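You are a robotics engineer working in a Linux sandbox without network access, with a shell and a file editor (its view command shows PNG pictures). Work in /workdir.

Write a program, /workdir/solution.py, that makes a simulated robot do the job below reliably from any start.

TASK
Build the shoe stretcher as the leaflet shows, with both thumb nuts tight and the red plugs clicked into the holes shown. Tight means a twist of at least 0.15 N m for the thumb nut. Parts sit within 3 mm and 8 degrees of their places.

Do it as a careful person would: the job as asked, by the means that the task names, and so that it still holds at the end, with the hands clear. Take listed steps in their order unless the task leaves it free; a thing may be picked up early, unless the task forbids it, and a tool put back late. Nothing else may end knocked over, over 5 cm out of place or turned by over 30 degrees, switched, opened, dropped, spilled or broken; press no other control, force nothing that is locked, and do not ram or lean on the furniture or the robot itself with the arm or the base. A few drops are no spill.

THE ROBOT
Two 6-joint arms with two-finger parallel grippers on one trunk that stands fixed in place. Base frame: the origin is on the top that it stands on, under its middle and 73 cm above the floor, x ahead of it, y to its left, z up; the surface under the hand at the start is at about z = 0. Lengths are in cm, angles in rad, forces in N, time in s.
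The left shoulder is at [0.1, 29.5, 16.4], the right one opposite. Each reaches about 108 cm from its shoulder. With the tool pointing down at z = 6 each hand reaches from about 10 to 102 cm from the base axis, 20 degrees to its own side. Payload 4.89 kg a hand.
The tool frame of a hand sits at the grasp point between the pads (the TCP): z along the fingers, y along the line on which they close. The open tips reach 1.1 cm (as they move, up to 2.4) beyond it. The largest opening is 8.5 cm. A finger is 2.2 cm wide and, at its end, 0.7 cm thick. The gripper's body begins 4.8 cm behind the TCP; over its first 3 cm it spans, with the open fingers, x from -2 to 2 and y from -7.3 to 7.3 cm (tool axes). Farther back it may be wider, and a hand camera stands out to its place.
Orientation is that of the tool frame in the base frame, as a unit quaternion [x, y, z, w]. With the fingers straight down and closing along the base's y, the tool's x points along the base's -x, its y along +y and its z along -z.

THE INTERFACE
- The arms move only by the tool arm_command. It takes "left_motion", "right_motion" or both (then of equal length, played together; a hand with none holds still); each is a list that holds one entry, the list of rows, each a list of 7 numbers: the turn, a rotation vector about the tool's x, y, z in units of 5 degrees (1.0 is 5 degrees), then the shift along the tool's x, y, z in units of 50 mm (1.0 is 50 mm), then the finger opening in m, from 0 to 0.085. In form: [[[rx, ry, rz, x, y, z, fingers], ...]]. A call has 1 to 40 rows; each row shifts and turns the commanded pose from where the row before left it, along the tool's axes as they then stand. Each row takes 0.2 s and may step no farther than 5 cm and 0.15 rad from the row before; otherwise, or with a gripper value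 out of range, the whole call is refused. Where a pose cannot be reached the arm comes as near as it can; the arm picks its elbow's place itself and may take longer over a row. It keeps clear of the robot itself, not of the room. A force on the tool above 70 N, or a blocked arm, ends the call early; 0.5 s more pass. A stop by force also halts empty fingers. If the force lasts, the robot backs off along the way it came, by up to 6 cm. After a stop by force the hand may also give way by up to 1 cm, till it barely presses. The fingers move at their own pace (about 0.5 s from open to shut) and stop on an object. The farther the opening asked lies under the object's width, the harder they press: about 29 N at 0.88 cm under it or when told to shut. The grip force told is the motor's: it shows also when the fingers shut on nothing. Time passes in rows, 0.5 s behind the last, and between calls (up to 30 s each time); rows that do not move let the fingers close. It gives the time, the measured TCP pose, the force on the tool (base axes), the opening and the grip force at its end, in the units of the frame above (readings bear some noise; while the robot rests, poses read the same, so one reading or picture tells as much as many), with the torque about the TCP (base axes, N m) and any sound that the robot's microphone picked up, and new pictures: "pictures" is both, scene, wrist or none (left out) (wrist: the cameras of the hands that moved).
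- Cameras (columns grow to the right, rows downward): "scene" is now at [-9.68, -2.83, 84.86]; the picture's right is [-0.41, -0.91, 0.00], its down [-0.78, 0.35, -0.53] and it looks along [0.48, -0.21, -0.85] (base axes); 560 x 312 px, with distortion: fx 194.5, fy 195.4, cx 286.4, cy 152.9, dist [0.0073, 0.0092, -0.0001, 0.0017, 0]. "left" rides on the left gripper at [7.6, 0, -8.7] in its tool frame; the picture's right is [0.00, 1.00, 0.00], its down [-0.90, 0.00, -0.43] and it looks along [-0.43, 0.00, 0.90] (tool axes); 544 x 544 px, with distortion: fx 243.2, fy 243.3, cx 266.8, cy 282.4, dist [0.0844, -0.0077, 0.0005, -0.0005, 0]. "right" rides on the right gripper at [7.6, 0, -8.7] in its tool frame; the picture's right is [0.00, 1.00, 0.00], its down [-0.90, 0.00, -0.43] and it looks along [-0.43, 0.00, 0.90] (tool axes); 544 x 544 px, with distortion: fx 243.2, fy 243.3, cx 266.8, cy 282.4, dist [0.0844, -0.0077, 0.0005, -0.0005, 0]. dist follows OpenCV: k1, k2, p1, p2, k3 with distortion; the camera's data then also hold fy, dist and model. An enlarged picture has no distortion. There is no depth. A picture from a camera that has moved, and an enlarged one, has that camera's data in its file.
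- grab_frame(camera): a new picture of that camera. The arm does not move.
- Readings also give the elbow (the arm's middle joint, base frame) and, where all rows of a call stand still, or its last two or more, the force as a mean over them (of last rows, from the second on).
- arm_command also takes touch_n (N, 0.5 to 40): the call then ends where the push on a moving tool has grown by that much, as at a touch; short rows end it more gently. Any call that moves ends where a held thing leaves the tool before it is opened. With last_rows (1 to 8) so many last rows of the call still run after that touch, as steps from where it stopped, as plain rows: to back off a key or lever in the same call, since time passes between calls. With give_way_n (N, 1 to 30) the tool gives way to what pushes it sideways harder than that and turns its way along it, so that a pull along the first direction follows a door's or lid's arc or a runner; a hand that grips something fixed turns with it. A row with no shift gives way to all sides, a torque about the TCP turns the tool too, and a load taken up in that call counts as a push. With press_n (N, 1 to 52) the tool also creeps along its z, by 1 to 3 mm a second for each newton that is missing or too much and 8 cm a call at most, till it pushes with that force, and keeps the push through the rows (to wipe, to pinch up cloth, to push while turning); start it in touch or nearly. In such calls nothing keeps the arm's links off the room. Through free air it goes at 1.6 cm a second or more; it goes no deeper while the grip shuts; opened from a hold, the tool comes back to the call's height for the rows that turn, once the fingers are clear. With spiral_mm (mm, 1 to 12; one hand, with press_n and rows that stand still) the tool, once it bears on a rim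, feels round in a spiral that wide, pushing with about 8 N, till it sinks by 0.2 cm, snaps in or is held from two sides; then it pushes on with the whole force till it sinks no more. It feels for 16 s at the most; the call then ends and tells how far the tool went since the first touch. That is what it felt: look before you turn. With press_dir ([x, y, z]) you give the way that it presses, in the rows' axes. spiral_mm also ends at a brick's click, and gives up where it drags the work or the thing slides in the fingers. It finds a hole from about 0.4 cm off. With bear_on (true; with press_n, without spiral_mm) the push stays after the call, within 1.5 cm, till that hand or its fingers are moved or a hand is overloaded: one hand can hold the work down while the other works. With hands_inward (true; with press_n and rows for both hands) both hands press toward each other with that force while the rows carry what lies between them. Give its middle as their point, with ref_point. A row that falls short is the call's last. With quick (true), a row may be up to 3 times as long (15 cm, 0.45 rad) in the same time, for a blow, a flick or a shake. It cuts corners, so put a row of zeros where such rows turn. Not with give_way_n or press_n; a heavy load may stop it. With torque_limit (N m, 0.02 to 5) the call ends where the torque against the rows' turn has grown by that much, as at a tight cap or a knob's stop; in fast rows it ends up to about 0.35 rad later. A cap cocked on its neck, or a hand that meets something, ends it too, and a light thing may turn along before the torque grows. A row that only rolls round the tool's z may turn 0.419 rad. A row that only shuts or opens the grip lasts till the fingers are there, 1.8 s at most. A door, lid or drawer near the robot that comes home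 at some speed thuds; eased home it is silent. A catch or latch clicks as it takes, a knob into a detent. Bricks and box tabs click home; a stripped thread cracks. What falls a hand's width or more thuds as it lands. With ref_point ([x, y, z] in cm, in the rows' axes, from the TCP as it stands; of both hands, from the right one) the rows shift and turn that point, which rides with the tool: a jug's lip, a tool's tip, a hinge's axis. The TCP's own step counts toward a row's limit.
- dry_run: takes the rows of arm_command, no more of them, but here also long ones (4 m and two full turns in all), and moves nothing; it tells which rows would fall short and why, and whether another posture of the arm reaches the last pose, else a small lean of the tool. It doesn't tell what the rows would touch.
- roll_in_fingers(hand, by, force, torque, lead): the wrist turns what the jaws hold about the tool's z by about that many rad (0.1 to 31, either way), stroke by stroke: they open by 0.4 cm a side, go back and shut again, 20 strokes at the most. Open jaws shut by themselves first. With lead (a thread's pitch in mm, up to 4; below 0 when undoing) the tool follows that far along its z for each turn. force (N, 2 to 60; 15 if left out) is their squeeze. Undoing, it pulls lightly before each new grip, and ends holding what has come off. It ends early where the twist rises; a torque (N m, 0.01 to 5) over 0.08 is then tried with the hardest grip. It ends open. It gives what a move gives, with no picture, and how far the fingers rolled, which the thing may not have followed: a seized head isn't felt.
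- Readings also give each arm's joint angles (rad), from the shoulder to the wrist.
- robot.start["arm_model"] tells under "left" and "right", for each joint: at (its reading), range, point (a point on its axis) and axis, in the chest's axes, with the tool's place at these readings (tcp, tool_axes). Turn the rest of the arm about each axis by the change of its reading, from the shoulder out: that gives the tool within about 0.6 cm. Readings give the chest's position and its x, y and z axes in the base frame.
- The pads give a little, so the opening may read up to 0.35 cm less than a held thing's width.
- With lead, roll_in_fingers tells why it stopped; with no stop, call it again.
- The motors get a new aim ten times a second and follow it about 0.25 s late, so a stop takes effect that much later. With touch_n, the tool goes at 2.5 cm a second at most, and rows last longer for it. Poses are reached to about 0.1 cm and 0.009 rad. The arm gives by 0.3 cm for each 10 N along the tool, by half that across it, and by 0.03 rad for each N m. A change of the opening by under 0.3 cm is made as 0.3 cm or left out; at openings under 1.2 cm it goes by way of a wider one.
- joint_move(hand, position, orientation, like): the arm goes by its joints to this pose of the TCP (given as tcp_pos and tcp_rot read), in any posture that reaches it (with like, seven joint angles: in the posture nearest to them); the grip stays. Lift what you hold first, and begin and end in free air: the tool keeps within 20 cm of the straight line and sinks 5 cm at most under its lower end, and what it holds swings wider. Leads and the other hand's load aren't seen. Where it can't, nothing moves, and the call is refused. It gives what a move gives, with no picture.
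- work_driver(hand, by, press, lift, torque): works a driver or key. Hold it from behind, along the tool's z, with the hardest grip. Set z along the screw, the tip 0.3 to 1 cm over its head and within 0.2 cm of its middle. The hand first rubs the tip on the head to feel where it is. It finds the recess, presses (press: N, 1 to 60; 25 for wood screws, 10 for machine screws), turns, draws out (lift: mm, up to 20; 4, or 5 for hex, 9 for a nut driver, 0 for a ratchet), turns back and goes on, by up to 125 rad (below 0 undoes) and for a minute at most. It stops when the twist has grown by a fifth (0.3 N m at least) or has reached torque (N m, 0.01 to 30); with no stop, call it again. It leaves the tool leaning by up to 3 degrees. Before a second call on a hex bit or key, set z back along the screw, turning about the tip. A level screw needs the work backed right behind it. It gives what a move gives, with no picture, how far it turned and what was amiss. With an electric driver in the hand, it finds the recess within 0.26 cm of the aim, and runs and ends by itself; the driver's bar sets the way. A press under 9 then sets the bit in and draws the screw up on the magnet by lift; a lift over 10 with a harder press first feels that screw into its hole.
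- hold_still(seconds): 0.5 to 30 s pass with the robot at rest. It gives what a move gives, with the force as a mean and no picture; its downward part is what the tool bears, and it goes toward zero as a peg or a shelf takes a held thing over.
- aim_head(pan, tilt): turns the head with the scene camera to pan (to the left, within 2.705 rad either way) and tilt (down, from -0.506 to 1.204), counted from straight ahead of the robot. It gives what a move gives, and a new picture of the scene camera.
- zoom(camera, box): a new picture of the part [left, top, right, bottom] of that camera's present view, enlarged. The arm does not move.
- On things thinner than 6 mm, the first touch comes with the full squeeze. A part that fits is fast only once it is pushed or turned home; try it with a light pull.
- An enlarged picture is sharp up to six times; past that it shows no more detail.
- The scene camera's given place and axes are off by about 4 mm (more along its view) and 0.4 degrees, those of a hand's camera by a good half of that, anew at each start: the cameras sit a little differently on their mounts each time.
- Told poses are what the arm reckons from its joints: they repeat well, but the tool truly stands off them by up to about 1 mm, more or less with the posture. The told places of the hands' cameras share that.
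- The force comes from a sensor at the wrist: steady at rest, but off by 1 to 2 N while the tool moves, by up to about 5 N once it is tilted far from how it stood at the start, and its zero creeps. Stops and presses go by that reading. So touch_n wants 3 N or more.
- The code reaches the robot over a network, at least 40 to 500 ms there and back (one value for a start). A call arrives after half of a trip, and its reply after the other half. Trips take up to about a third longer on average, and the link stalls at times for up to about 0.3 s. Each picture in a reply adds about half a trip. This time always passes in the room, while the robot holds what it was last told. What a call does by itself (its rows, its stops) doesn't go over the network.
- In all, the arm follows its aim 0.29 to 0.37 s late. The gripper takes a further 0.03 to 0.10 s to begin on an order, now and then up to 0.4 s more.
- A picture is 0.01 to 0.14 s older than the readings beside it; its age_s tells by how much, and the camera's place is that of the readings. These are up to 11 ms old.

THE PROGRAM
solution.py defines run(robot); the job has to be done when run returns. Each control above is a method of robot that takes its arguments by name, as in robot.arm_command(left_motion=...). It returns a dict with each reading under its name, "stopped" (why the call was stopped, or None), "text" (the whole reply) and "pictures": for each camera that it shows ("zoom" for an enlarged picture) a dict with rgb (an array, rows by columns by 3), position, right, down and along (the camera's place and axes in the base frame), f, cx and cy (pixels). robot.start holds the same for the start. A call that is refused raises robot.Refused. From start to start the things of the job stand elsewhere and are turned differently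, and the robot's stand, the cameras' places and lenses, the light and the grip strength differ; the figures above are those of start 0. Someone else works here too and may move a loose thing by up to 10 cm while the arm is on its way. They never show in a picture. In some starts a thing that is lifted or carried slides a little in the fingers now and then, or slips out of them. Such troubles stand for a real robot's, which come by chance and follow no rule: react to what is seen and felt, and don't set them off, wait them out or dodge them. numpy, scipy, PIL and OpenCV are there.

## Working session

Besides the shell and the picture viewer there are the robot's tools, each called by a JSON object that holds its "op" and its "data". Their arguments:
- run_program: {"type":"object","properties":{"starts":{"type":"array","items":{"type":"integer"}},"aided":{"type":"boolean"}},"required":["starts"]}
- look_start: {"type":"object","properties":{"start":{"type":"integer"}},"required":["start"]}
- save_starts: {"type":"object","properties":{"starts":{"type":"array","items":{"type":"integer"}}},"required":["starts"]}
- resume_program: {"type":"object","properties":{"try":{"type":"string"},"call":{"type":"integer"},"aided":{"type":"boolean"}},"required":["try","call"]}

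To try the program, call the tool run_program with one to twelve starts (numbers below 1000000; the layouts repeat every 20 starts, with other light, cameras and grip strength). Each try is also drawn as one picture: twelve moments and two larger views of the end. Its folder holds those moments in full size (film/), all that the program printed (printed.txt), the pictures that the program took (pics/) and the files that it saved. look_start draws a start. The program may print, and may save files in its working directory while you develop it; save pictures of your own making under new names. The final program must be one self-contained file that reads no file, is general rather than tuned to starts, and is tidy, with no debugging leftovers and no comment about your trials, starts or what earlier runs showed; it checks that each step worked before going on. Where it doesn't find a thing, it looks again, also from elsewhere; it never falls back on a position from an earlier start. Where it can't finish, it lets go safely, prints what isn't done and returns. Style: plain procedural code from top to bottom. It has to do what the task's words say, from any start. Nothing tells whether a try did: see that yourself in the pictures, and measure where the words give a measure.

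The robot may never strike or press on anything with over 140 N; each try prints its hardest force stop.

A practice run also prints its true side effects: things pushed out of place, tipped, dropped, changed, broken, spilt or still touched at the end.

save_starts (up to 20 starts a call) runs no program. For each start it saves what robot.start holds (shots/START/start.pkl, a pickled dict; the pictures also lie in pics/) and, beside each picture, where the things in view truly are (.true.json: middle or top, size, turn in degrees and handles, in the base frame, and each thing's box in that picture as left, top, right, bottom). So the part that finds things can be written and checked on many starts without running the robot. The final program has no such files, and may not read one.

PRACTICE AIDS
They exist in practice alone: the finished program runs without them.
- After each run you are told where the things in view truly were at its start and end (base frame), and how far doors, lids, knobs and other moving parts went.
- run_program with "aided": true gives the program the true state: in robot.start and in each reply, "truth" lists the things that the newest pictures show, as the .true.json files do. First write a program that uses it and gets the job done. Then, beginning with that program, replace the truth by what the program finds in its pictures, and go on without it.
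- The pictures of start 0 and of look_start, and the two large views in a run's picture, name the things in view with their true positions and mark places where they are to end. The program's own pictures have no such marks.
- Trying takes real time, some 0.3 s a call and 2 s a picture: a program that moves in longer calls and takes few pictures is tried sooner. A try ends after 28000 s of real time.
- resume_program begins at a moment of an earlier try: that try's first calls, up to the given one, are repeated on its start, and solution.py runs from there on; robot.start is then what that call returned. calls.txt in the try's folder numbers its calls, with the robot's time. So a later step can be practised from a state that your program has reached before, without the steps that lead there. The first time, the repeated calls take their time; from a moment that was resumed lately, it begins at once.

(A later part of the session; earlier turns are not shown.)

```bash
cd /workdir && cat src/50_search.py src/60_parts.py
```

```text
# ---------------------------------------------------------------- searching pictures

CELL = 0.3
GROUND = np.dstack(np.meshgrid(np.arange(0, 68, CELL), np.arange(-66, 66, CELL), [0], indexing="ij"))
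SHADES = np.array([(-0.5, 0.02), (0.55, 0.07), (1.0, 0.3), (0.0, 0.01), (1.0, -0.3)], np.float32)


def tints(view):
    """For each pixel, the logarithms of red against blue, of green against both, and of the brightness."""
    red, green, blue = np.log(cv2.GaussianBlur(view.rgb.astype(np.float32), (0, 0), 0.7) + 4).transpose(2, 0, 1)
    return red - blue, green - (red + blue) / 2, (red + green + blue) / 3


def colour_cast(view):
    """How much too warm the camera shows things, told from the blue board."""
    warmth = cv2.blur(tints(view)[0], (7, 7))
    return np.median(warmth[warmth < np.percentile(warmth, 4) + 0.12]) - SHADES[BLUE, 0]


def colours(view):
    """For each of the shades, how well each pixel agrees with it."""
    warmth, green, _ = tints(view)
    distance = np.array([((warmth - job.cast[view.hand] - w) / 0.3) ** 2 + ((green - g) / 0.13) ** 2 for w, g in SHADES])
    likeness = np.exp(distance.min(0) - distance)
    return (likeness / likeness.sum(0)).astype(np.float32)


def covered(view, things):
    """The pixels that the things (model, pose) take up."""
    mask, eye = np.zeros(view.rgb.shape[:2], np.uint8), camera(view)
    for model, pose in things:
        for piece in model.pieces:
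            points = cut(apply(pose, piece), eye[:3, 2], eye[:3, 3] @ eye[:3, 2] + 1)
            if len(points):
                cv2.fillConvexPoly(mask, cv2.convexHull(project(view, points).round().astype(np.int32)), 1)
    return cv2.dilate(mask, np.ones((3, 3))) > 0


def from_above(view, image, height, outside=0.0):
    """A picture laid out on the level plane at that height."""
    pixels = project(view, GROUND + UP * height).astype(np.float32)
    return cv2.remap(image, pixels, None, cv2.INTER_LINEAR, borderValue=outside)


def largest_patch(views, shade, height, allowed=True):
    """Ground points of the largest patch of one shade."""
    seen = np.max([from_above(view, colours(view)[shade] * ~covered(view, [(view.gripper, view.tool)]), height)
                   for view in views], axis=0)
    mask = cv2.morphologyEx(((seen > 0.6) & allowed).astype(np.uint8), cv2.MORPH_OPEN, np.ones((5, 5)))
    joined = cv2.morphologyEx(mask, cv2.MORPH_CLOSE, np.ones((15, 15)))
    count, labels, sizes, _ = cv2.connectedComponentsWithStats(joined)
    if count < 2 or sizes[1:, 4].max() * CELL ** 2 < 60:
        raise Trouble("the board or the leaflet is not in sight")
    return GROUND[(labels == 1 + sizes[1:, 4].argmax()) & (mask > 0)]


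def find_board(views):
    """The board's pose (x away from the robot) and half its depth and width."""
    centre, _, angle = cv2.minAreaRect((points := largest_patch(views, BLUE, BOARD_TOP))[:, :2].astype(np.float32))
    pose = flat([*centre, 0], wrap(4 * np.radians(angle)) / 4)
    return pose, np.abs(apply(inv(pose), points)[:, :2]).max(0)


def find_leaflet(views):
    """The middle of the leaflet's foot behind the board, x away from the robot."""
    behind = apply(inv(job.board), GROUND)[..., 0] - job.board_size[0]
    points = apply(inv(job.board), largest_patch(views, GREY, 0, (behind > 0.5) & (behind < 9)))
    foot = points[points[:, 0] < np.percentile(points[:, 0], 25)]
    return job.board @ frame([np.percentile(points[:, 0], 5), (foot[:, 1].min() + foot[:, 1].max()) / 2, 0])


def clues(view, known):
    """Maps of the shades and of small dark spots, without what the known things explain."""
    maps, light = colours(view), tints(view)[2]
    span = int(1.3 * view.f / camera(view)[2, 3]) | 1
    for shade, size, share in [(WOOD, 7, 0.55), (GREY, 4, 0.9)]:
        expanse = cv2.morphologyEx(cv2.blur(maps[shade], (5, 5)), cv2.MORPH_OPEN, np.ones((size * span, size * span)))
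        maps[shade] *= 1 - share * expanse
    spots = np.min([cv2.morphologyEx(light, cv2.MORPH_BLACKHAT, np.uint8(line)) for line in
                    (np.ones((1, span)), np.ones((span, 1)), np.eye(span), np.eye(span)[::-1])], axis=0)
    spots = cv2.dilate(np.clip(spots / 0.4, 0, 1), np.ones((3, 3)))
    maps = np.concatenate([maps, [spots]])
    maps[:, covered(view, [(view.gripper, view.tool), *known])] = 0
    return maps


def guesses(view, maps, model, rest, yaws, count):
    """The poses at which a model, resting that way, covers most of its colours and its holes cover dark spots."""
    chosen = np.random.default_rng(0).permutation(len(model.skin))[:70]
    holes = [centre for centre, _, side in model.holes if side * rest[2, 2] > 0.6]
    points = apply(rest, np.vstack([model.skin[chosen], *holes]))
    middle = apply(rest, model.middle) * [1, 1, 0]
    keys = list(zip([*model.colour[chosen], *[-1] * len(holes)], (points[:, 2] * 2).round() / 2))
    weights = np.r_[np.full(len(chosen), 1 / len(chosen)), np.full(len(holes), 0.5 / max(len(holes), 1))]
    rim = int(norm(points - middle, axis=1).max() / CELL) + 1
    layers = {key: np.pad(from_above(view, maps[key[0]], key[1]), rim) for key in set(keys)}
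    rows, columns = GROUND.shape[:2]
    in_reach = (np.abs(apply(inv(job.board), GROUND)[..., :2]) < job.board_size + 15).all(2)
    found = []
    for yaw in yaws:
        score = np.zeros((rows, columns), np.float32)
        steps = (apply(flat([0, 0, 0], yaw), points - middle)[:, :2] / CELL).round().astype(int) + rim
        for key, weight, (row, column) in zip(keys, weights, steps):
            cv2.scaleAdd(layers[key][row:row + rows, column:column + columns], weight, score, score)
        peaks = (score == cv2.dilate(score, np.ones((7, 7)))) & (score > 0.4 * weights.sum()) & in_reach
        found += [(value / weights.sum(), flat(spot, yaw) @ frame(-middle) @ rest)
                  for value, spot in sorted(zip(score[peaks], GROUND[peaks]), key=lambda peak: -peak[0])[:count]]
    kept = []
    for value, pose in sorted(found, key=lambda guess: -guess[0]):
        near = [gap(pose @ frame(model.middle), taken @ frame(model.middle)) for _, taken in kept]
        if len(kept) < count and all(distance > 1.5 or angle > 0.4 for distance, angle in near):
            kept.append((value, pose))
    return kept


def colour_match(view, maps, model, pose):
    """How well the picture shows a model's colours at that pose, and the share of it that is in sight."""
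    points, eye = apply(pose, model.skin), apply(inv(pose), camera(view)[:3, 3])
    facing_us = np.flatnonzero((unit(eye - model.skin) * model.skin_normal).sum(1) > 0.3)
    facing_us = facing_us[~hidden(model.skin[facing_us], eye, model)]
    seen = facing_us[in_sight(view, points[facing_us])]
    if len(seen) < 3:
        return 0.0, 0.0
    column, row = project(view, points[seen]).round().astype(int).T
    return maps[model.colour[seen], row, column].mean(), len(seen) / len(facing_us)

# ---------------------------------------------------------------- keeping track of the parts

def tipped(angle, axis=(0, 1, 0)):
    return frame(rotation=turn(np.multiply(axis, angle)))


def half_kind(side):
    return Record(width=3.9, contact=(4.9, side * 0.35, 1.9), depth=0.65, yaws=(0, np.pi), steepest=0.3,
                  symmetry=1, turns=60, levels=[BOARD_TOP], tumbles=[], lead_in=0.0, entry=STUD_TOP - SEAT, home=1.1)


# For each kind of part: its width between the fingers, the spot that they grip, how far the tips reach past it, the
# yaws of the tool and how far it may lean on the part; how many turns about its axis leave it the same, in how many
# steps of a turn it is searched for, the heights it rests at and how it may lie when tipped over; the height of the
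# spot that enters first, and the heights over its seat where that spot meets its counterpart and where the part is
# far enough on to be let go.
KINDS = {
    "spindle": Record(width=0.72, contact=(-4.5, 0, 1.56), depth=0.96, yaws=(0, np.pi), steepest=0.55,
                      symmetry=1, turns=120, levels=[BOARD_TOP], tumbles=[]),
    "left half": half_kind(1),
    "right half": half_kind(-1),
    "plate": Record(width=2.8, contact=(0, 0, 0.15), depth=0.5, yaws=(np.pi / 2,), steepest=0.3,
                    symmetry=2, turns=36, levels=[1.7, BOARD_TOP], tumbles=[],
                    lead_in=0.0, entry=STUD_TOP - SEAT - HUMP, home=0.7),
    "nut": Record(width=2.3, contact=(0, 0, 0.95), depth=0.4, yaws=(0,), steepest=1.05,
                  symmetry=12, turns=12, levels=[BOARD_TOP], tumbles=[tipped(np.pi / 2), tipped(0.75), tipped(np.pi)],
                  lead_in=0.0, entry=STUD_TOP - SEAT - HUMP - PLATE_THICK, home=0.78),
    "heel": Record(width=5.2, contact=(-0.2, 0, 2.4), depth=0.8, yaws=(0, np.pi), steepest=0.55,
                   symmetry=1, turns=12, levels=[BOARD_TOP], tumbles=[],
                   lead_in=2.2, entry=HEEL_PIN_TOP - SEAT, home=0.3),
    "plug": Record(width=1.7, contact=(0, 0, 0.5), depth=0.28, yaws=(0,), steepest=0.55,
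                   symmetry=12, turns=12, levels=[2.8], tumbles=[tipped(np.pi / 2), tipped(0.98)],
                   lead_in=-PLUG_PIN, entry=PLUG_PIN, home=0.62),
    "block": Record(symmetry=2, turns=60, levels=[BOARD_TOP], tumbles=[])}
LYING = [1, 1, 0.1, 0.01, 0.01, 0.2]
ANYHOW = [1, 1, 0.5, 0.1, 0.1, 0.3]
IN_HAND = [0.3, 0.1, 0.15, 0.04, 0.08, 0.08]


def kind_of(name):
    return KINDS[name.rstrip(" 0123456789")]


def model_of(name):
    return job.stretcher if name == "spindle" else MODELS[name.rstrip(" 0123456789")]


def things(*left_out):
    """Models and poses of all that is known to stand about."""
    return [(LEAFLET, job.leaflet)] + [(model_of(name), pose) for name, pose in job.poses.items() if name not in left_out]


def add_to_stretcher(name, seat):
    """From now on the part is seen and avoided as one with the spindle."""
    whole, part = job.stretcher, model_of(name)
    job.stretcher = shape(whole.solids + [(apply(seat, points), *looks) for points, *looks in part.solids],
                          whole.holes + [(apply(seat, centre), *size) for centre, *size in part.holes])
    job.seats[name] = seat
    del job.poses[name]


def twins(name, pose):
    """The poses in which a part looks and fits the same."""
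    count = kind_of(name).symmetry
    return [pose @ flat([0, 0, 0], 2 * np.pi * k / count) for k in range(count)]


def middle_of(name, pose):
    return apply(pose, model_of(name).middle)


def close_up(hand, name, pose, margin=1.0):
    return photograph(hand, around(apply(pose, model_of(name).corners), margin))


def on_board(name, pose):
    """A pose lowered or raised so that the part rests on the board."""
    return above(pose, BOARD_TOP - apply(pose, model_of(name).corners)[:, 2].min())


def search(view, name, count=5):
    """Poses at which the picture may show the part, best first, each with a score from 0 to 1."""
    kind, model, known = kind_of(name), model_of(name), things(name)
    maps, shades, found = clues(view, known), colours(view), []
    for rest in [frame(UP * level) for level in kind.levels] + [on_board(name, pose) for pose in kind.tumbles]:
        upright = abs(rest[2, 2]) > 0.99
        yaws = np.arange(kind.turns // kind.symmetry if upright else kind.turns) * 2 * np.pi / kind.turns
        for cover, pose in guesses(view, maps, model, rest, yaws, count):
            spread = [1, 1, 0.2, 0.02, 0.02, 0.2] if upright else [1, 1, 0.4, 0.1, 0.1, 0.3]
            pose, quality = fit(model, pose, [view], spread, known, 0.8)
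            match, seen = colour_match(view, shades, model, pose)
            found.append((quality * np.sqrt(cover * match * seen) * (1 if rest[2, 2] > 0.99 else 0.85), pose))
    return sorted(found, key=lambda guess: -guess[0])


def spot(view, name):
    """Searches a wide picture for a part and looks closer at the likely places. Gives the best score and pose."""
    best, tried = (0.0, None), []
    for score, pose in search(view, name):
        if score > max(0.12, 0.6 * best[0]) and len(tried) < 3 and all(
                norm(middle_of(name, pose) - place) > 2 for place in tried):
            tried.append(middle_of(name, pose))
            best = max([best, *search(close_up(view.hand, name, pose, 2.5), name, 8)[:1]], key=lambda guess: guess[0])
    return best


def lookouts():
    """Hands and poses from which to look over the board."""
    for x, y, height, yaw in [(42, 27, 30, 0), (42, 5, 30, 0), (38, 40, 24, 0.6), (30, 12, 24, -0.8)]:
        for hand in HANDS:
            yield hand, pointing_down([x, SIDE[hand] * y, height], SIDE[hand] * yaw, -0.3)


def take_stock(view):
    """Searches a wide picture anew for the loose things that it does not show in their known places."""
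    shades, gone = colours(view), []
    for name, pose in job.poses.items():
        match, seen = colour_match(view, shades, model_of(name), pose)
        if name != "spindle" and seen > 0.7 and match < 0.35:
            gone.append(name)
    job.poses = {name: pose for name, pose in job.poses.items() if name not in gone}
    for name in gone:
        score, pose = spot(view, name)
        if score > 0.45:
            job.poses[name] = pose


def find(name):
    """Looks for a part until it is found: from over where it was last, then from other places."""
    places, best = list(lookouts()), (0.3, None)
    if name in job.poses:
        last = middle_of(name, job.poses.pop(name))
        hand = nearer_hand(last)
        places.insert(0, (hand, pointing_down([np.clip(last[0] + 10, 34, 44), last[1], 22], 0, -0.3)))
    for hand, pose in places:
        park(other(hand))
        if can_reach(hand, pose):
            travel(hand, pose)
            take_stock(view := photograph(hand))
            best = max(best, spot(view, name), key=lambda guess: guess[0])
            if best[0] > 0.45:
                break
    if best[1] is None:
        raise Trouble(f"the {name} is nowhere to be seen")
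    job.poses[name] = best[1]


def survey(names):
    """Finds the board, the leaflet and as many of the parts as both hands see from their first lookouts."""
    views = []
    for hand, pose in list(lookouts())[:2]:
        travel(hand, pose)
        views.append(photograph(hand))
        job.cast[hand] = colour_cast(views[-1])
    job.board, job.board_size = find_board(views)
    job.leaflet = find_leaflet(views)
    for name in names:
        view = max(views, key=lambda view: max([0, *(score for score, _ in search(view, name, 3))]))
        score, pose = spot(view, name)
        if score > 0.4:
            job.poses[name] = pose


def nearer_hand(point):
    return HANDS[int(point[1] < 0)]


def room(pose, opening, *left_out):
    """How far a gripper at that pose stays from the parts about."""
    least = 5.0
    for model, place in things(*left_out)[1:]:
        points = apply(inv(pose) @ place, np.vstack([model.corners, model.skin]))
        points = points[norm(points, axis=1) < 18]
        if len(points):
            least = min(least, *(-depth_in(planes, points).max() for planes in gripper_model(opening, True).planes))
    return least


def viewpoint(hand, point, turn_by, slant, pitch=0.0):
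    """A tool pose that looks at a point from near, or None if the hand cannot go there."""
    pose = facing(hand, point, 21, easy_yaw(hand, point) + turn_by, slant, pitch)
    pose = at_height(pose, max(pose[2, 3], TRAVEL_HEIGHT))
    return pose if room(pose, job.opening[hand]) > 1 and can_reach(hand, pose) else None


def look_at(hand, point):
    """Brings a hand's camera over a point, or as nearly so as it can go."""
    park(other(hand))
    for slant, turn_by in product((0, 0.35, -0.3, 0.6), (0, 1.2, -1.2, 2.4, -2.4)):
        if (pose := viewpoint(hand, point, turn_by, slant)) is not None:
            return travel(hand, pose)
    raise Unreachable(f"the {hand} hand cannot look there")


def level_off(name, pose):
    """Takes the small errors out of the pose of a part that stands level, and turns a tipped round part to suit."""
    centre, axis, is_round = middle_of(name, pose), pose[:3, 2], kind_of(name).symmetry > 2
    if abs(axis[2]) > np.cos(0.2 if is_round else 0.07):
        return frame(centre, turn(swing(axis, UP * np.sign(axis[2])))) @ frame(-centre) @ pose
    return pose @ flat([0, 0, 0], wrap(2 * np.arctan2(pose[2, 1], pose[2, 0])) / 2) if is_round else pose


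def inspect(hand, name):
    """Measures a loose part from above, searching for it anew where it has moved. Gives the picture."""
    for _ in range(3):
        if name in job.poses:
            look_at(hand, middle_of(name, job.poses[name]))
            view = close_up(hand, name, job.poses[name], 2.0)
            pose, quality = fit(model_of(name), job.poses[name], [view], ANYHOW, things(name), 0.9)
            match, _ = colour_match(view, colours(view), model_of(name), pose)
            if quality < 0.7 and kind_of(name).tumbles and (found := search(view, name, 8)):
                pose, quality = max((pose, quality), fit(model_of(name), found[0][1], [view], ANYHOW, things(name), 0.2),
                                    key=lambda result: result[1])
                match, _ = colour_match(view, colours(view), model_of(name), pose)
            if quality > 0.5 and match > 0.5:
                job.poses[name] = level_off(name, pose)
                return view
        find(name)
    raise Trouble(f"the {name} cannot be made out")


def tune_camera(hand):
    """Looks at the spindle from several sides to learn how the camera sits on the hand."""
    inspect(hand, "spindle")
    pose, views = job.poses["spindle"], []
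    for angles in [(0.3, 0.1, 0), (0.9, 0.1, -0.4), (1.8, 0.2, 0), (0, 0.5, 0.35), (-0.9, 0.1, -0.4), (-1.8, 0.2, 0),
                   (-2.5, 0.2, 0), (2.5, 0.2, 0), (0, -0.2, -0.4), (1.2, 0.5, 0.3), (-1.2, 0.5, 0.3)]:
        if len(views) < 6 and (goal := viewpoint(hand, apply(pose, [0, 0, 3]), *angles)) is not None:
            travel(hand, goal)
            views.append(close_up(hand, "spindle", pose))
    for reach in (0.9, 0.2):
        fits = [fit(job.stretcher, pose, [view], [1, 1, 0.3, 0.02, 0.02, 0.05], things("spindle"), reach) for view in views]
        sightings = [(view, seen) for view, (seen, quality) in zip(views, fits) if quality > 0.5]
        if len(sightings) < 4:
            raise Trouble("the spindle was seen from too few sides")
        pose, misfit = calibrate(hand, sightings)
    if misfit > 4:
        job.camera_error[hand] = np.eye(4)
        raise Trouble("the views of the spindle do not agree")
    job.poses["spindle"] = pose


def plug_marks(view):
    """The holes (side, number) that the leaflet's view from above marks red, if the picture shows that view."""
    lean = frame(rotation=turn([0, -np.pi / 3, 0]))
    sheet = np.dstack(np.meshgrid(np.arange(0, 16, 0.04), np.arange(-25, -5, 0.04), [0], indexing="ij"))
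    pixels = project(view, apply(job.leaflet @ lean, sheet))
    light = sample(tints(view)[2], pixels)
    ink = cv2.morphologyEx(light, cv2.MORPH_BLACKHAT, np.ones((81, 81))) > 0.3
    shades = sample(colours(view).transpose(1, 2, 0)[..., [WOOD, BRASS, RED]].copy(), pixels)
    count, labels = cv2.connectedComponents((ink | (shades.sum(2) > 0.5)).astype(np.uint8))
    for label in range(1, count):
        points = sheet[labels == label][:, :2]
        red = ((labels == label) & (shades[..., 2] > 0.5)).astype(np.uint8)
        if red.sum() < 60 or not 6 < np.ptp(points[:, 1]) < 11:
            continue
        forward = np.linalg.svd(points - points.mean(0), full_matrices=False)[2][0]
        forward *= np.sign((sheet[red > 0][:, :2].mean(0) - points.mean(0)) @ forward)
        axes = np.array([forward, [-forward[1], forward[0]]]).T
        low, high = (points @ axes).min(0), (points @ axes).max(0)
        _, _, sizes, centres = cv2.connectedComponentsWithStats(red)
        dots = sample(sheet[..., :2].astype(np.float32), centres[1:][sizes[1:, 4] > 20]) @ axes
        dots = (dots - [high[0], (low[1] + high[1]) / 2]) * 31.8 / (high[0] - low[0]) + [13.5, 0]
        holes = {(side, number): (x, side * (STUD_Y + y)) for side in (1, -1) for number, (x, y) in enumerate(PLUG_HOLES)}
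        marks = [hole for hole, place in holes.items() if norm(dots - place, axis=1).min() < 1.0]
        if len(marks) == len(dots):
            return sorted(marks, key=lambda hole: hole[1])
    return []


def read_leaflet():
    """Reads from the leaflet which holes take plugs."""
    target = apply(job.leaflet, DRAWING)
    for hand, distance, slant in [("right", 26, 0.96), ("right", 30, 0.8), ("left", 28, 0.9)]:
        park(other(hand))
        pose = facing(hand, target, distance, yaw_of(job.leaflet), slant, 0.7)
        if can_reach(hand, pose):
            travel(hand, pose)
            marks = plug_marks(photograph(hand, around(target, 8)))
            if marks:
                return marks
    raise Trouble("the leaflet cannot be read")
```

```bash
cd /workdir && cat src/70_handling.py
```

```text
# ---------------------------------------------------------------- taking and placing

def grip_on(name, yaw, pitch=0.0):
    """A tool pose on a part, and how far the fingertips reach past the spot that they grip."""
    kind = kind_of(name)
    depth = kind.depth + 0.35 * abs(np.sin(pitch))
    return pointing_down(kind.contact, yaw, pitch) @ frame(UP * (depth - tip_reach(kind.width))), depth


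def strain(hand, pose):
    """How awkward a tool pose is for an arm."""
    lean, yaw = lean_and_yaw(hand, pose)
    return (yaw / np.pi) ** 2 + norm(lean) ** 2


def grips(hand, name, pose, steepest):
    """The ways to hold a part as it lies: cost, the part's pose as it is then counted, tool pose on it, opening."""
    kind = kind_of(name)
    pitches = [pitch for pitch in np.arange(-8, 9) * 0.26 if abs(pitch) <= steepest]
    for twin, yaw, pitch in product(twins(name, pose), kind.yaws, pitches):
        grip, depth = grip_on(name, yaw, pitch)
        taking = twin @ grip
        rise = max(0, 0.05 - min(floor_gap(arm_outline(hand, taking, kind.width + spare)) for spare in (0, 1.8)))
        if rise < 1 and depth + rise * taking[2, 2] > 0.06:
            taking = above(taking, rise)
            cost, spare = min((1.8 - spare + 3 * max(0, 0.7 - room(taking, kind.width + spare, name)), spare)
                              for spare in (1.8, 1.1, 0.5))
            cost += 0.6 * kind.yaws.index(yaw) + 4 * abs(pitch) + 4 * abs(taking[2, 1]) + strain(hand, taking)
            yield cost, twin, inv(twin) @ taking, kind.width + spare


def choose_grip(hand, name, pose, goals, steepest):
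    """The best way to hold a part that also brings it to one of the goals, or None."""
    for _, twin, grip, opening in sorted(grips(hand, name, pose, steepest), key=lambda option: option[0])[:30]:
        ends = [goal for goal in goals if keeps_clear(hand, above(goal @ grip, 0.8))]
        if ends and can_reach(hand, twin @ grip):
            for goal in sorted(ends, key=lambda goal: strain(hand, goal @ grip))[:3]:
                if can_reach(hand, twin @ grip, above(goal @ grip, 0.8)):
                    return Record(pose=twin, grip=grip, opening=opening, goal=goal)
    return None


def check_loads():
    """Checks that the held parts are still between the fingers; if not, notes where they fell."""
    for hand, load in job.load.items():
        slipped = f"({hand} hand): the held thing left" in (job.reading["stopped"] or "")
        if load and (slipped or width(hand) < kind_of(load.name).width - 0.5):
            job.poses[load.name], job.load[hand] = on_board(load.name, tool(hand) @ load.pose), None
            raise Trouble(f"the {load.name} is not in the fingers")


def look_in_hand(hand):
    """Measures how the held part sits in the fingers; it may have slid or pivoted there."""
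    load = job.load[hand]
    view = close_up(hand, load.name, tool(hand) @ load.pose, 0.8)
    pivot, best = view.tool @ frame([0, 0, 1.8]), (None, 0.0)
    for pitch in (0, 0.08, -0.08, 0.16, -0.16, 0.25, -0.25, 0.35, -0.35):
        start = pivot @ tipped(pitch) @ inv(pivot) @ view.tool @ load.pose
        best = max(best, fit(model_of(load.name), start, [view], IN_HAND, pivot=pivot), key=lambda result: result[1])
        if best[1] > 0.65:
            break
    if best[1] < 0.35:
        raise Trouble(f"the {load.name} sits badly in the fingers")
    load.pose = inv(view.tool) @ best[0]


def take(hand, name, goals, steepest):
    """Grips a part so that it can be brought to one of the goals, and lifts it. Gives that goal."""
    kind, model = kind_of(name), model_of(name)
    first = inspect(hand, name)
    plan = choose_grip(hand, name, job.poses[name], goals, steepest)
    if not plan:
        raise Unreachable(f"the {hand} hand has no grip on the {name}")
    job.opening[hand] = plan.opening
    tips = apply(plan.pose @ plan.grip, np.vstack(gripper_model(kind.width).pieces))[:, 2].min()
    over = min(apply(plan.pose, model.corners)[:, 2].max() - tips + 0.7, 3.5)
    lower(hand, above(plan.pose @ plan.grip, over))
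    second = close_up(hand, name, plan.pose, 1.5)
    pose, quality = fit(model, plan.pose, [first, second], ANYHOW, things(name), 0.9)
    if min(quality, fit(model, pose, [second], LYING, things(name), 0.15)[1]) < 0.4:
        raise Trouble(f"the {name} has moved")
    job.poses[name] = pose = level_off(name, pose)
    taking = pose @ plan.grip
    taking = above(taking, max(0, 0.03 - floor_gap(arm_outline(hand, taking, kind.width))))
    settle(hand, above(taking, over))
    if slide(hand, UP * (taking[2, 3] - tool(hand)[2, 3]), 0.5, touch_n=6) and gap(tool(hand), taking)[0] > 0.3:
        raise Trouble(f"the fingers met something at the {name}")
    held = inv(tool(hand)) @ pose
    held[1, 3] -= apply(held, kind.contact)[1]
    job.load[hand] = Record(name=name, pose=held, origin=job.poses.pop(name))
    set_fingers(hand, kind.width - 1.2)
    slide(hand, UP * 1.5, 0.4)
    lift(hand)
    look_in_hand(hand)
    return plan.goal


def carry(hand, pose):
    """Brings the held part to a pose in free air."""
    travel(hand, pose @ inv(job.load[hand].pose))


def let_go(hand, spare):
    load, job.load[hand] = job.load[hand], None
    job.poses[load.name] = tool(hand) @ load.pose
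    set_fingers(hand, width(hand) + spare)
    lift(hand)


def set_down(hand, pose):
    """Lowers the held part until it rests, and lets go."""
    carry(hand, above(pose, 1.8))
    slide(hand, -UP * 2.2, 0.25, touch_n=4)
    let_go(hand, 1.2)


def free_places(name):
    """Poses in which a part could rest on the board, the roomiest first."""
    kind, model = kind_of(name), model_of(name)
    others = np.vstack([apply(pose, other_model.skin) for other_model, pose in things(name)[1:]])[:, :2]
    spots = [apply(job.board, [x, y, 0]) for x in (-7, -2, 3) for y in range(-26, 27, 4)]
    spots.sort(key=lambda spot: 0.05 * norm(spot - [32, 0, 0]) - min(norm(others - spot[:2], axis=1).min(), 12))
    rests = [np.eye(4)] * (BOARD_TOP in kind.levels) + kind.tumbles[:1]
    for spot, rest, yaw in product(spots[:6], rests, np.arange(8) * np.pi / 4):
        pose = on_board(name, flat(spot, yaw) @ rest @ frame(-model.middle))
        if norm(apply(pose, model.corners)[:, None, :2] - others, axis=2).min() > 2:
            yield pose


def lay_out(hand, name, goals):
    """Moves a part that cannot be brought to a goal as it lies to a place from which it can."""
    park(other(hand))
    handy = (pose for pose in free_places(name) if choose_grip(hand, name, pose, goals, kind_of(name).steepest))
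    set_down(hand, take(hand, name, list(islice(handy, 10)), np.pi))


def pick_up(name, goals):
    """Takes a part with whichever hand can bring it to one of the goals. Gives the hand."""
    for laid_out in (False, True):
        if name not in job.poses:
            find(name)
        hands = [nearer := nearer_hand(middle_of(name, job.poses[name])), other(nearer)]
        for hand in hands:
            with suppress(Unreachable):
                take(hand, name, goals, kind_of(name).steepest)
                return hand
        for hand in hands * (not laid_out):
            with suppress(Unreachable):
                lay_out(hand, name, goals)
                break
    raise Trouble(f"neither hand can take the {name}")


def spindle_place():
    """Where on the board the stretcher has room to be built, toe to the right; it stays where that will do."""
    loose = np.vstack([apply(pose, model.skin) for model, pose in things("spindle")[1:]])
    footprint = np.vstack([box((-18.3, -3), (-1.6, 1.6), [0]), box((-2, 13.5), (-4.4, 4.4), [0])])

    def cost(pose):
        x, y, _ = apply(inv(pose), loose).T
        space = min(np.hypot(np.maximum(abs(x - middle) - length, 0), np.maximum(abs(y) - wide, 0)).min()
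                    for middle, length, wide in [(5.5, 8, 4.4), (5, 2, 6.5), (-9.2, 2.5, 4.5), (-16, 2.3, 3.5)])
        overhang = (np.abs(apply(inv(job.board) @ pose, footprint)[:, :2]) - job.board_size).max()
        askew = wrap(yaw_of(pose) - yaw_of(job.board) + np.pi / 2)
        return (2 * max(0, 1.8 - space) ** 2 + 5 * max(0, overhang + 1) + 4 * askew ** 2
                + 0.01 * (pose[0, 3] - 30) ** 2 + 0.003 * (pose[1, 3] + 4) ** 2)

    places = [job.board @ flat([x, y, BOARD_TOP], askew - np.pi / 2)
              for x in np.arange(-10, 8, 1.0) for y in np.arange(-16, 17, 1.5) for askew in np.arange(-3, 4) * 0.12]
    best = min(places, key=cost)
    return None if cost(job.poses["spindle"]) < cost(best) + 1.5 else best


def locate(hand, point, others=()):
    """Measures the stretcher around a point of it. Gives the picture, or None if it does not show the stretcher."""
    view = photograph(hand, around(apply(job.poses["spindle"], point), 6.5))
    pose, quality = fit(job.stretcher, job.poses["spindle"], [view], LYING, things("spindle") + list(others), 0.8)
    if quality < 0.4:
        return None
    job.poses["spindle"] = pose
    return view


def sight_seat(hand, seat, carrier):
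    """Looks past the held part at its seat. Gives the seat's pose as the part that bears it tells it."""
    load = job.load[hand]
    for _ in range(2):
        target = job.poses["spindle"] @ seat
        hover = at_height(target @ inv(load.pose), TRAVEL_HEIGHT)
        views = [shifted(hover, (target[:3, 3] - apply(hover, [ahead, aside, 0])) * [1, 1, 0])
                 for ahead in (6, 2) for aside in (5.5, -5.5)]
        travel(hand, next((pose for pose in views if can_reach(hand, pose)), hover))
        blockers = [(model_of(load.name), tool(hand) @ load.pose)]
        if view := locate(hand, seat[:3, 3], blockers):
            spindle, base = job.poses["spindle"], job.seats.get(carrier, np.eye(4))
            blockers += [(model_of(name), spindle @ pose) for name, pose in job.seats.items() if name != carrier]
            pose, _ = fit(MODELS[carrier], spindle @ base, [view], [0.1, 0.1, 0.05, 0.005, 0.005, 0.015],
                          blockers + things("spindle"), 0.12)
            return level_off(carrier, pose) @ inv(base) @ seat
        inspect(other(hand), "spindle")
        park(other(hand))
    raise Trouble("the stretcher cannot be made out")


def align(hand, point, target):
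    """Creeps until a point of the held part is straight over the target."""
    for _ in range(8):
        error = (target - apply(tool(hand) @ job.load[hand].pose, point)) * [1, 1, 0]
        if norm(error) < 0.04:
            return
        creep(hand, error * 0.6)


def put_on(hand, seat, carrier):
    """Brings the held part over its seat (a pose on the spindle) and lowers it on, as far as it goes freely."""
    load = job.load[hand]
    kind = kind_of(load.name)

    def awkward(twin):
        pose = job.poses["spindle"] @ twin @ inv(load.pose)
        return strain(hand, pose) + 3 * max(0, 0.7 - room(above(pose, 0.5), kind.width + 0.8))

    for miss in [(0, 0), (0, 0), (0.15, 0), (-0.15, 0), (0, 0.15), (0, -0.15)]:
        chosen = next((twin for twin in sorted(twins(load.name, seat), key=awkward)
                       if can_reach(hand, above(job.poses["spindle"] @ twin @ inv(load.pose), 0.8))), None)
        if chosen is None:
            raise Trouble(f"the {hand} hand cannot reach the seat of the {load.name}")
        target = sight_seat(hand, chosen, carrier)
        carry(hand, above(target, kind.entry + 1.5))
        look_in_hand(hand)
        hover = above(target, kind.entry + 0.3 + 0.9 * norm(tool(hand)[:2, 2]))
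        for _ in range(3):
            settle(hand, hover @ inv(load.pose))
            look_in_hand(hand)
            if gap(tool(hand) @ load.pose, hover)[1] < (0.06 if kind.symmetry > 2 else 0.014):
                break
        align(hand, UP * kind.lead_in, target[:3, 3] + [*miss, 0])
        sink(hand, (tool(hand) @ load.pose)[2, 3] - target[2, 3] + 0.2)
        height = (tool(hand) @ load.pose)[2, 3] - target[2, 3]
        if height < kind.home:
            return
        slide(hand, UP * (kind.entry + 0.6 - height), 0.4)
    raise Trouble(f"the {load.name} does not go on")


def check_seat(hand, name, seat, play=0.0):
    """Looks whether a part sits on its seat, or at most play above it. Gives how high above it the part is."""
    model = model_of(name)
    for look_again in (True, False):
        job.poses[name] = above(job.poses["spindle"] @ seat, play / 2)
        if view := locate(hand, apply(seat, model.middle)):
            expected = job.poses["spindle"] @ seat
            job.poses[name], quality = fit(model, above(expected, play / 2), [view],
                                           [0.1, 0.1, 0.4, 0.04, 0.04, 0.05], things(name))
            offset = middle_of(name, job.poses[name]) - middle_of(name, expected)
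            rise = np.clip(offset[2], 0, play)
            if quality > 0.4 and norm(offset - UP * rise) < 0.28 and gap(job.poses[name], expected)[1] < 0.1:
                return rise
        if look_again:
            inspect(hand, "spindle")
    job.started.discard(name)
    raise Trouble(f"the {name} does not sit in its place")


def press(hand, forces):
    """Presses straight down with one force after the other, until a click is heard. Gives whether it was."""
    for force in forces:
        command(hand, still_rows(hand, 5), press_n=force, press_dir=[float(v) for v in -tool(hand)[2, :3]])
        if "snap" in job.reading["text"]:
            return True
    return False


def press_on(hand, point, forces):
    """Presses on a point of the stretcher with shut fingers. Gives how far above it they stayed, and the click."""
    job.opening[hand] = 0.0
    poses = [job.poses["spindle"] @ pointing_down(point + UP * tip_reach(0), yaw) for yaw in np.arange(4) * np.pi / 2]
    pose = min(poses, key=lambda pose: strain(hand, pose) + 3 * max(0, 0.7 - room(above(pose, 0.8), 0.0)))
    lower(hand, above(pose, 1.5))
    slide(hand, -UP * 2, 0.15, touch_n=4)
    clicked = press(hand, forces)
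    height = tool(hand)[2, 3] - pose[2, 3]
    slide(hand, UP, 0.3)
    job.opening[hand] = 6.0
    lift(hand)
    return height, clicked
```

```bash
cd /workdir && cat src/80_task.py
```

```text
# ---------------------------------------------------------------- the steps of the leaflet

def lay_spindle():
    place = spindle_place()
    if place is not None:
        hand = pick_up("spindle", [place])
        held = tool(hand) @ job.load[hand].pose
        carry(hand, shifted(held, (middle_of("spindle", place) - middle_of("spindle", held)) * [1, 1, 0]))
        set_down(hand, place)
        inspect(hand, "spindle")
        if gap(job.poses["spindle"], place)[0] > 2:
            raise Trouble("the spindle is not where it was to be laid")


def bring(name, seat, carrier="spindle"):
    """Fetches a part and lowers it onto its seat. Gives the hand, which still holds it."""
    hand = pick_up(name, twins(name, job.poses["spindle"] @ seat))
    put_on(hand, seat, carrier)
    return hand


def fit_half(name, side):
    """The toe is turned out by a hair on the way down, so that it clears the brass wedge."""
    seat = frame([0, side * STUD_Y, SEAT])
    hand = bring(name, seat @ flat([0, 0, 0], side * 0.009))
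    let_go(hand, 0.35)
    height, _ = press_on(hand, apply(seat, [5.6, side * 0.2, TOE_TOP]), [12])
    if height > 0.2:
        raise Trouble(f"the {name} does not go down onto its front pin")
    check_seat(hand, name, seat)
    add_to_stretcher(name, seat)


def fit_plate():
    seat = frame([0, 0, SEAT + HUMP])
    hand = bring("plate", seat)
    let_go(hand, 0.8)
    check_seat(hand, "plate", seat)
    add_to_stretcher("plate", seat)


def hold_knob():
    """The left hand grips the spindle's knob, leaning away from the studs."""
    inspect("left", "spindle")
    poses = [job.poses["spindle"] @ pointing_down(KNOB, yaw, pitch) @ frame([0, 0, 0.6 - tip_reach(3)])
             for yaw, pitch in [(0, 0.4), (np.pi, -0.5), (0, 0.25), (np.pi, -0.3), (np.pi, 0)]]
    grip = next((pose for pose in poses if room(pose, 4.4, "spindle") > 0.2 and can_reach("left", pose)), None)
    if grip is None:
        raise Trouble("the knob cannot be held")
    job.opening["left"] = 4.4
    lower("left", above(grip, 3))
    settle("left", above(grip, 3))
    if slide("left", -UP * 3, 0.5, touch_n=6):
        raise Trouble("the fingers met something at the knob")
    set_fingers("left", 2.2)
    if not 2.5 < width("left") < 3.4:
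        raise Trouble("the knob is not in the fingers")


def run_down():
    """The right hand rolls the nut between its fingers until that stops turning."""
    for _ in range(6):
        job.reading = job.robot.roll_in_fingers(hand="right", by=31, force=15, torque=0.25, lead=1.0)
        if "twist" in (job.reading["stopped"] or ""):
            return
    raise Trouble("the nut does not come to a stop")


def twist_tight():
    """The right hand twists the nut on in small steps until its wrist feels well over the twist that is asked."""
    set_fingers("right", 1.1)
    for _ in range(12):
        command("right", rows_along("right", [np.eye(4), flat([0, 0, 0], 0.035)]) + still_rows("right", 3))
        if job.reading["right_wrist_torque"][2] > 0.23:
            return
    raise Trouble("the nut does not get tight")


def fit_nut(name, side):
    """Starts a nut on its stud; the right hand tightens it while the left one holds the knob."""
    seat, thread = frame([0, side * STUD_Y, SEAT + HUMP + PLATE_THICK]), 0.8
    if name not in job.started:
        hand = bring(name, seat)
        let_go(hand, 0.9)
        check_seat(hand, name, seat, thread)
        job.started.add(name)
    hold_knob()
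    grip, _ = grip_on(name, 0)
    poses = [twin @ grip for twin in twins(name, job.poses["spindle"] @ seat)]
    seated = min(poses, key=lambda pose: strain("right", pose) + 3 * max(0, 0.7 - room(pose, 3.3, name)))
    job.opening["right"] = 3.3
    travel("right", at_height(seated, TRAVEL_HEIGHT))
    check_seat("right", name, seat, thread)
    pose = shifted(seated, job.poses[name][:3, 3] - (seated @ inv(grip))[:3, 3])
    settle("right", above(pose, 1.5))
    if slide("right", -UP * 1.5, 0.5, touch_n=6):
        raise Trouble(f"the fingers met something at {name}")
    run_down()
    slide("right", UP * ((job.poses["spindle"] @ seat @ grip)[2, 3] - tool("right")[2, 3]), 0.3, touch_n=6)
    twist_tight()
    for hand, opening in [("right", 3.3), ("left", 4.4)]:
        set_fingers(hand, opening)
        lift(hand)
    if check_seat("right", name, seat, thread) > 0.28:
        raise Trouble(f"{name} is not down on the plate")
    add_to_stretcher(name, seat)


def fit_heel():
    seat = frame([HEEL_PIN_X, 0, SEAT])
    hand = bring("heel", seat)
    press(hand, [10])
    let_go(hand, 1.2)
    check_seat(hand, "heel", seat)
    add_to_stretcher("heel", seat)


def fit_plug(name, side, number):
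    """A plug is pushed home in the grip; where the hand leans or that fails, with the fingertips."""
    x, y = PLUG_HOLES[number]
    seat, forces = frame([x, side * (STUD_Y + y), SEAT + TOE_TOP]), (10, 20, 30, 40, 50)
    hand = bring(name, seat, "left half" if side > 0 else "right half")
    clicked = tool(hand)[2, 2] < -0.98 and press(hand, forces)
    slide(hand, UP * 0.1, 0.1)
    let_go(hand, 0.9)
    if not clicked:
        check_seat(hand, name, seat, 0.6)
        if not press_on(hand, apply(seat, [0, 0, 1.34]), forces)[1]:
            raise Trouble(f"{name} does not click in")
    check_seat(hand, name, seat)
    add_to_stretcher(name, seat)


def clear_hands():
    """Puts back what the hands hold, lets go and lifts them clear."""
    for hand in HANDS:
        with suppress(Trouble, job.robot.Refused):
            if job.load[hand]:
                lift(hand)
                set_down(hand, job.load[hand].origin)
        with suppress(Trouble, job.robot.Refused):
            if job.load[hand]:
                sink(hand, tool(hand)[2, 3])
                let_go(hand, 1.2)
        if job.reading[hand + "_grasp_force"] > 5:
            set_fingers(hand, width(hand) + 0.9)
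        lift(hand)


def attempt(step, *details):
    """Does a step, starting it afresh after a trouble."""
    for tries_left in range(5, -1, -1):
        try:
            return step(*details)
        except (Trouble, job.robot.Refused) as trouble:
            print(f"{step.__name__}: {trouble}")
            clear_hands()
            if not tries_left:
                raise Trouble(trouble)


def begin(robot):
    job.robot, job.reading = robot, robot.start
    job.opening, job.load = dict.fromkeys(HANDS, 8.5), dict.fromkeys(HANDS)
    job.camera_error = dict.fromkeys(HANDS, np.eye(4))
    job.mount = {hand: inv(tool(hand)) @ told_camera(robot.start["pictures"][hand]) for hand in HANDS}
    job.arm_base = {hand: np.array(robot.start["arm_model"][hand]["point"][0][:2]) for hand in HANDS}
    job.cast, job.poses, job.seats, job.started, job.stretcher = {}, {}, {}, set(), MODELS["spindle"]
    for hand in HANDS:
        move(hand, at_height(tool(hand), 38), pointing_down([42, SIDE[hand] * 27, 38]))


def run(robot):
    begin(robot)
    parts = ["spindle", "left half", "right half", "plate", "nut 1", "nut 2", "heel", "plug 1", "plug 2", "plug 3"]
    try:
        attempt(survey, parts[7:] + ["block"] + parts[:3] + ["heel"] + parts[3:6])
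        marks = attempt(read_leaflet)
        for hand in ("right", "left"):
            attempt(tune_camera, hand)
        attempt(lay_spindle)
        attempt(fit_half, "left half", 1)
        attempt(fit_half, "right half", -1)
        attempt(fit_plate)
        attempt(fit_nut, "nut 1", 1)
        attempt(fit_nut, "nut 2", -1)
        attempt(fit_heel)
        for number, mark in enumerate(marks, 1):
            attempt(fit_plug, f"plug {number}", *mark)
        print("The stretcher is built.")
    except Trouble as trouble:
        print(f"Stopped, as {trouble}. Not fitted: {', '.join(name for name in parts[1:] if name not in job.seats)}.")
    for hand in HANDS:
        move(hand, *route(tool(hand), rest_pose(hand)))
```

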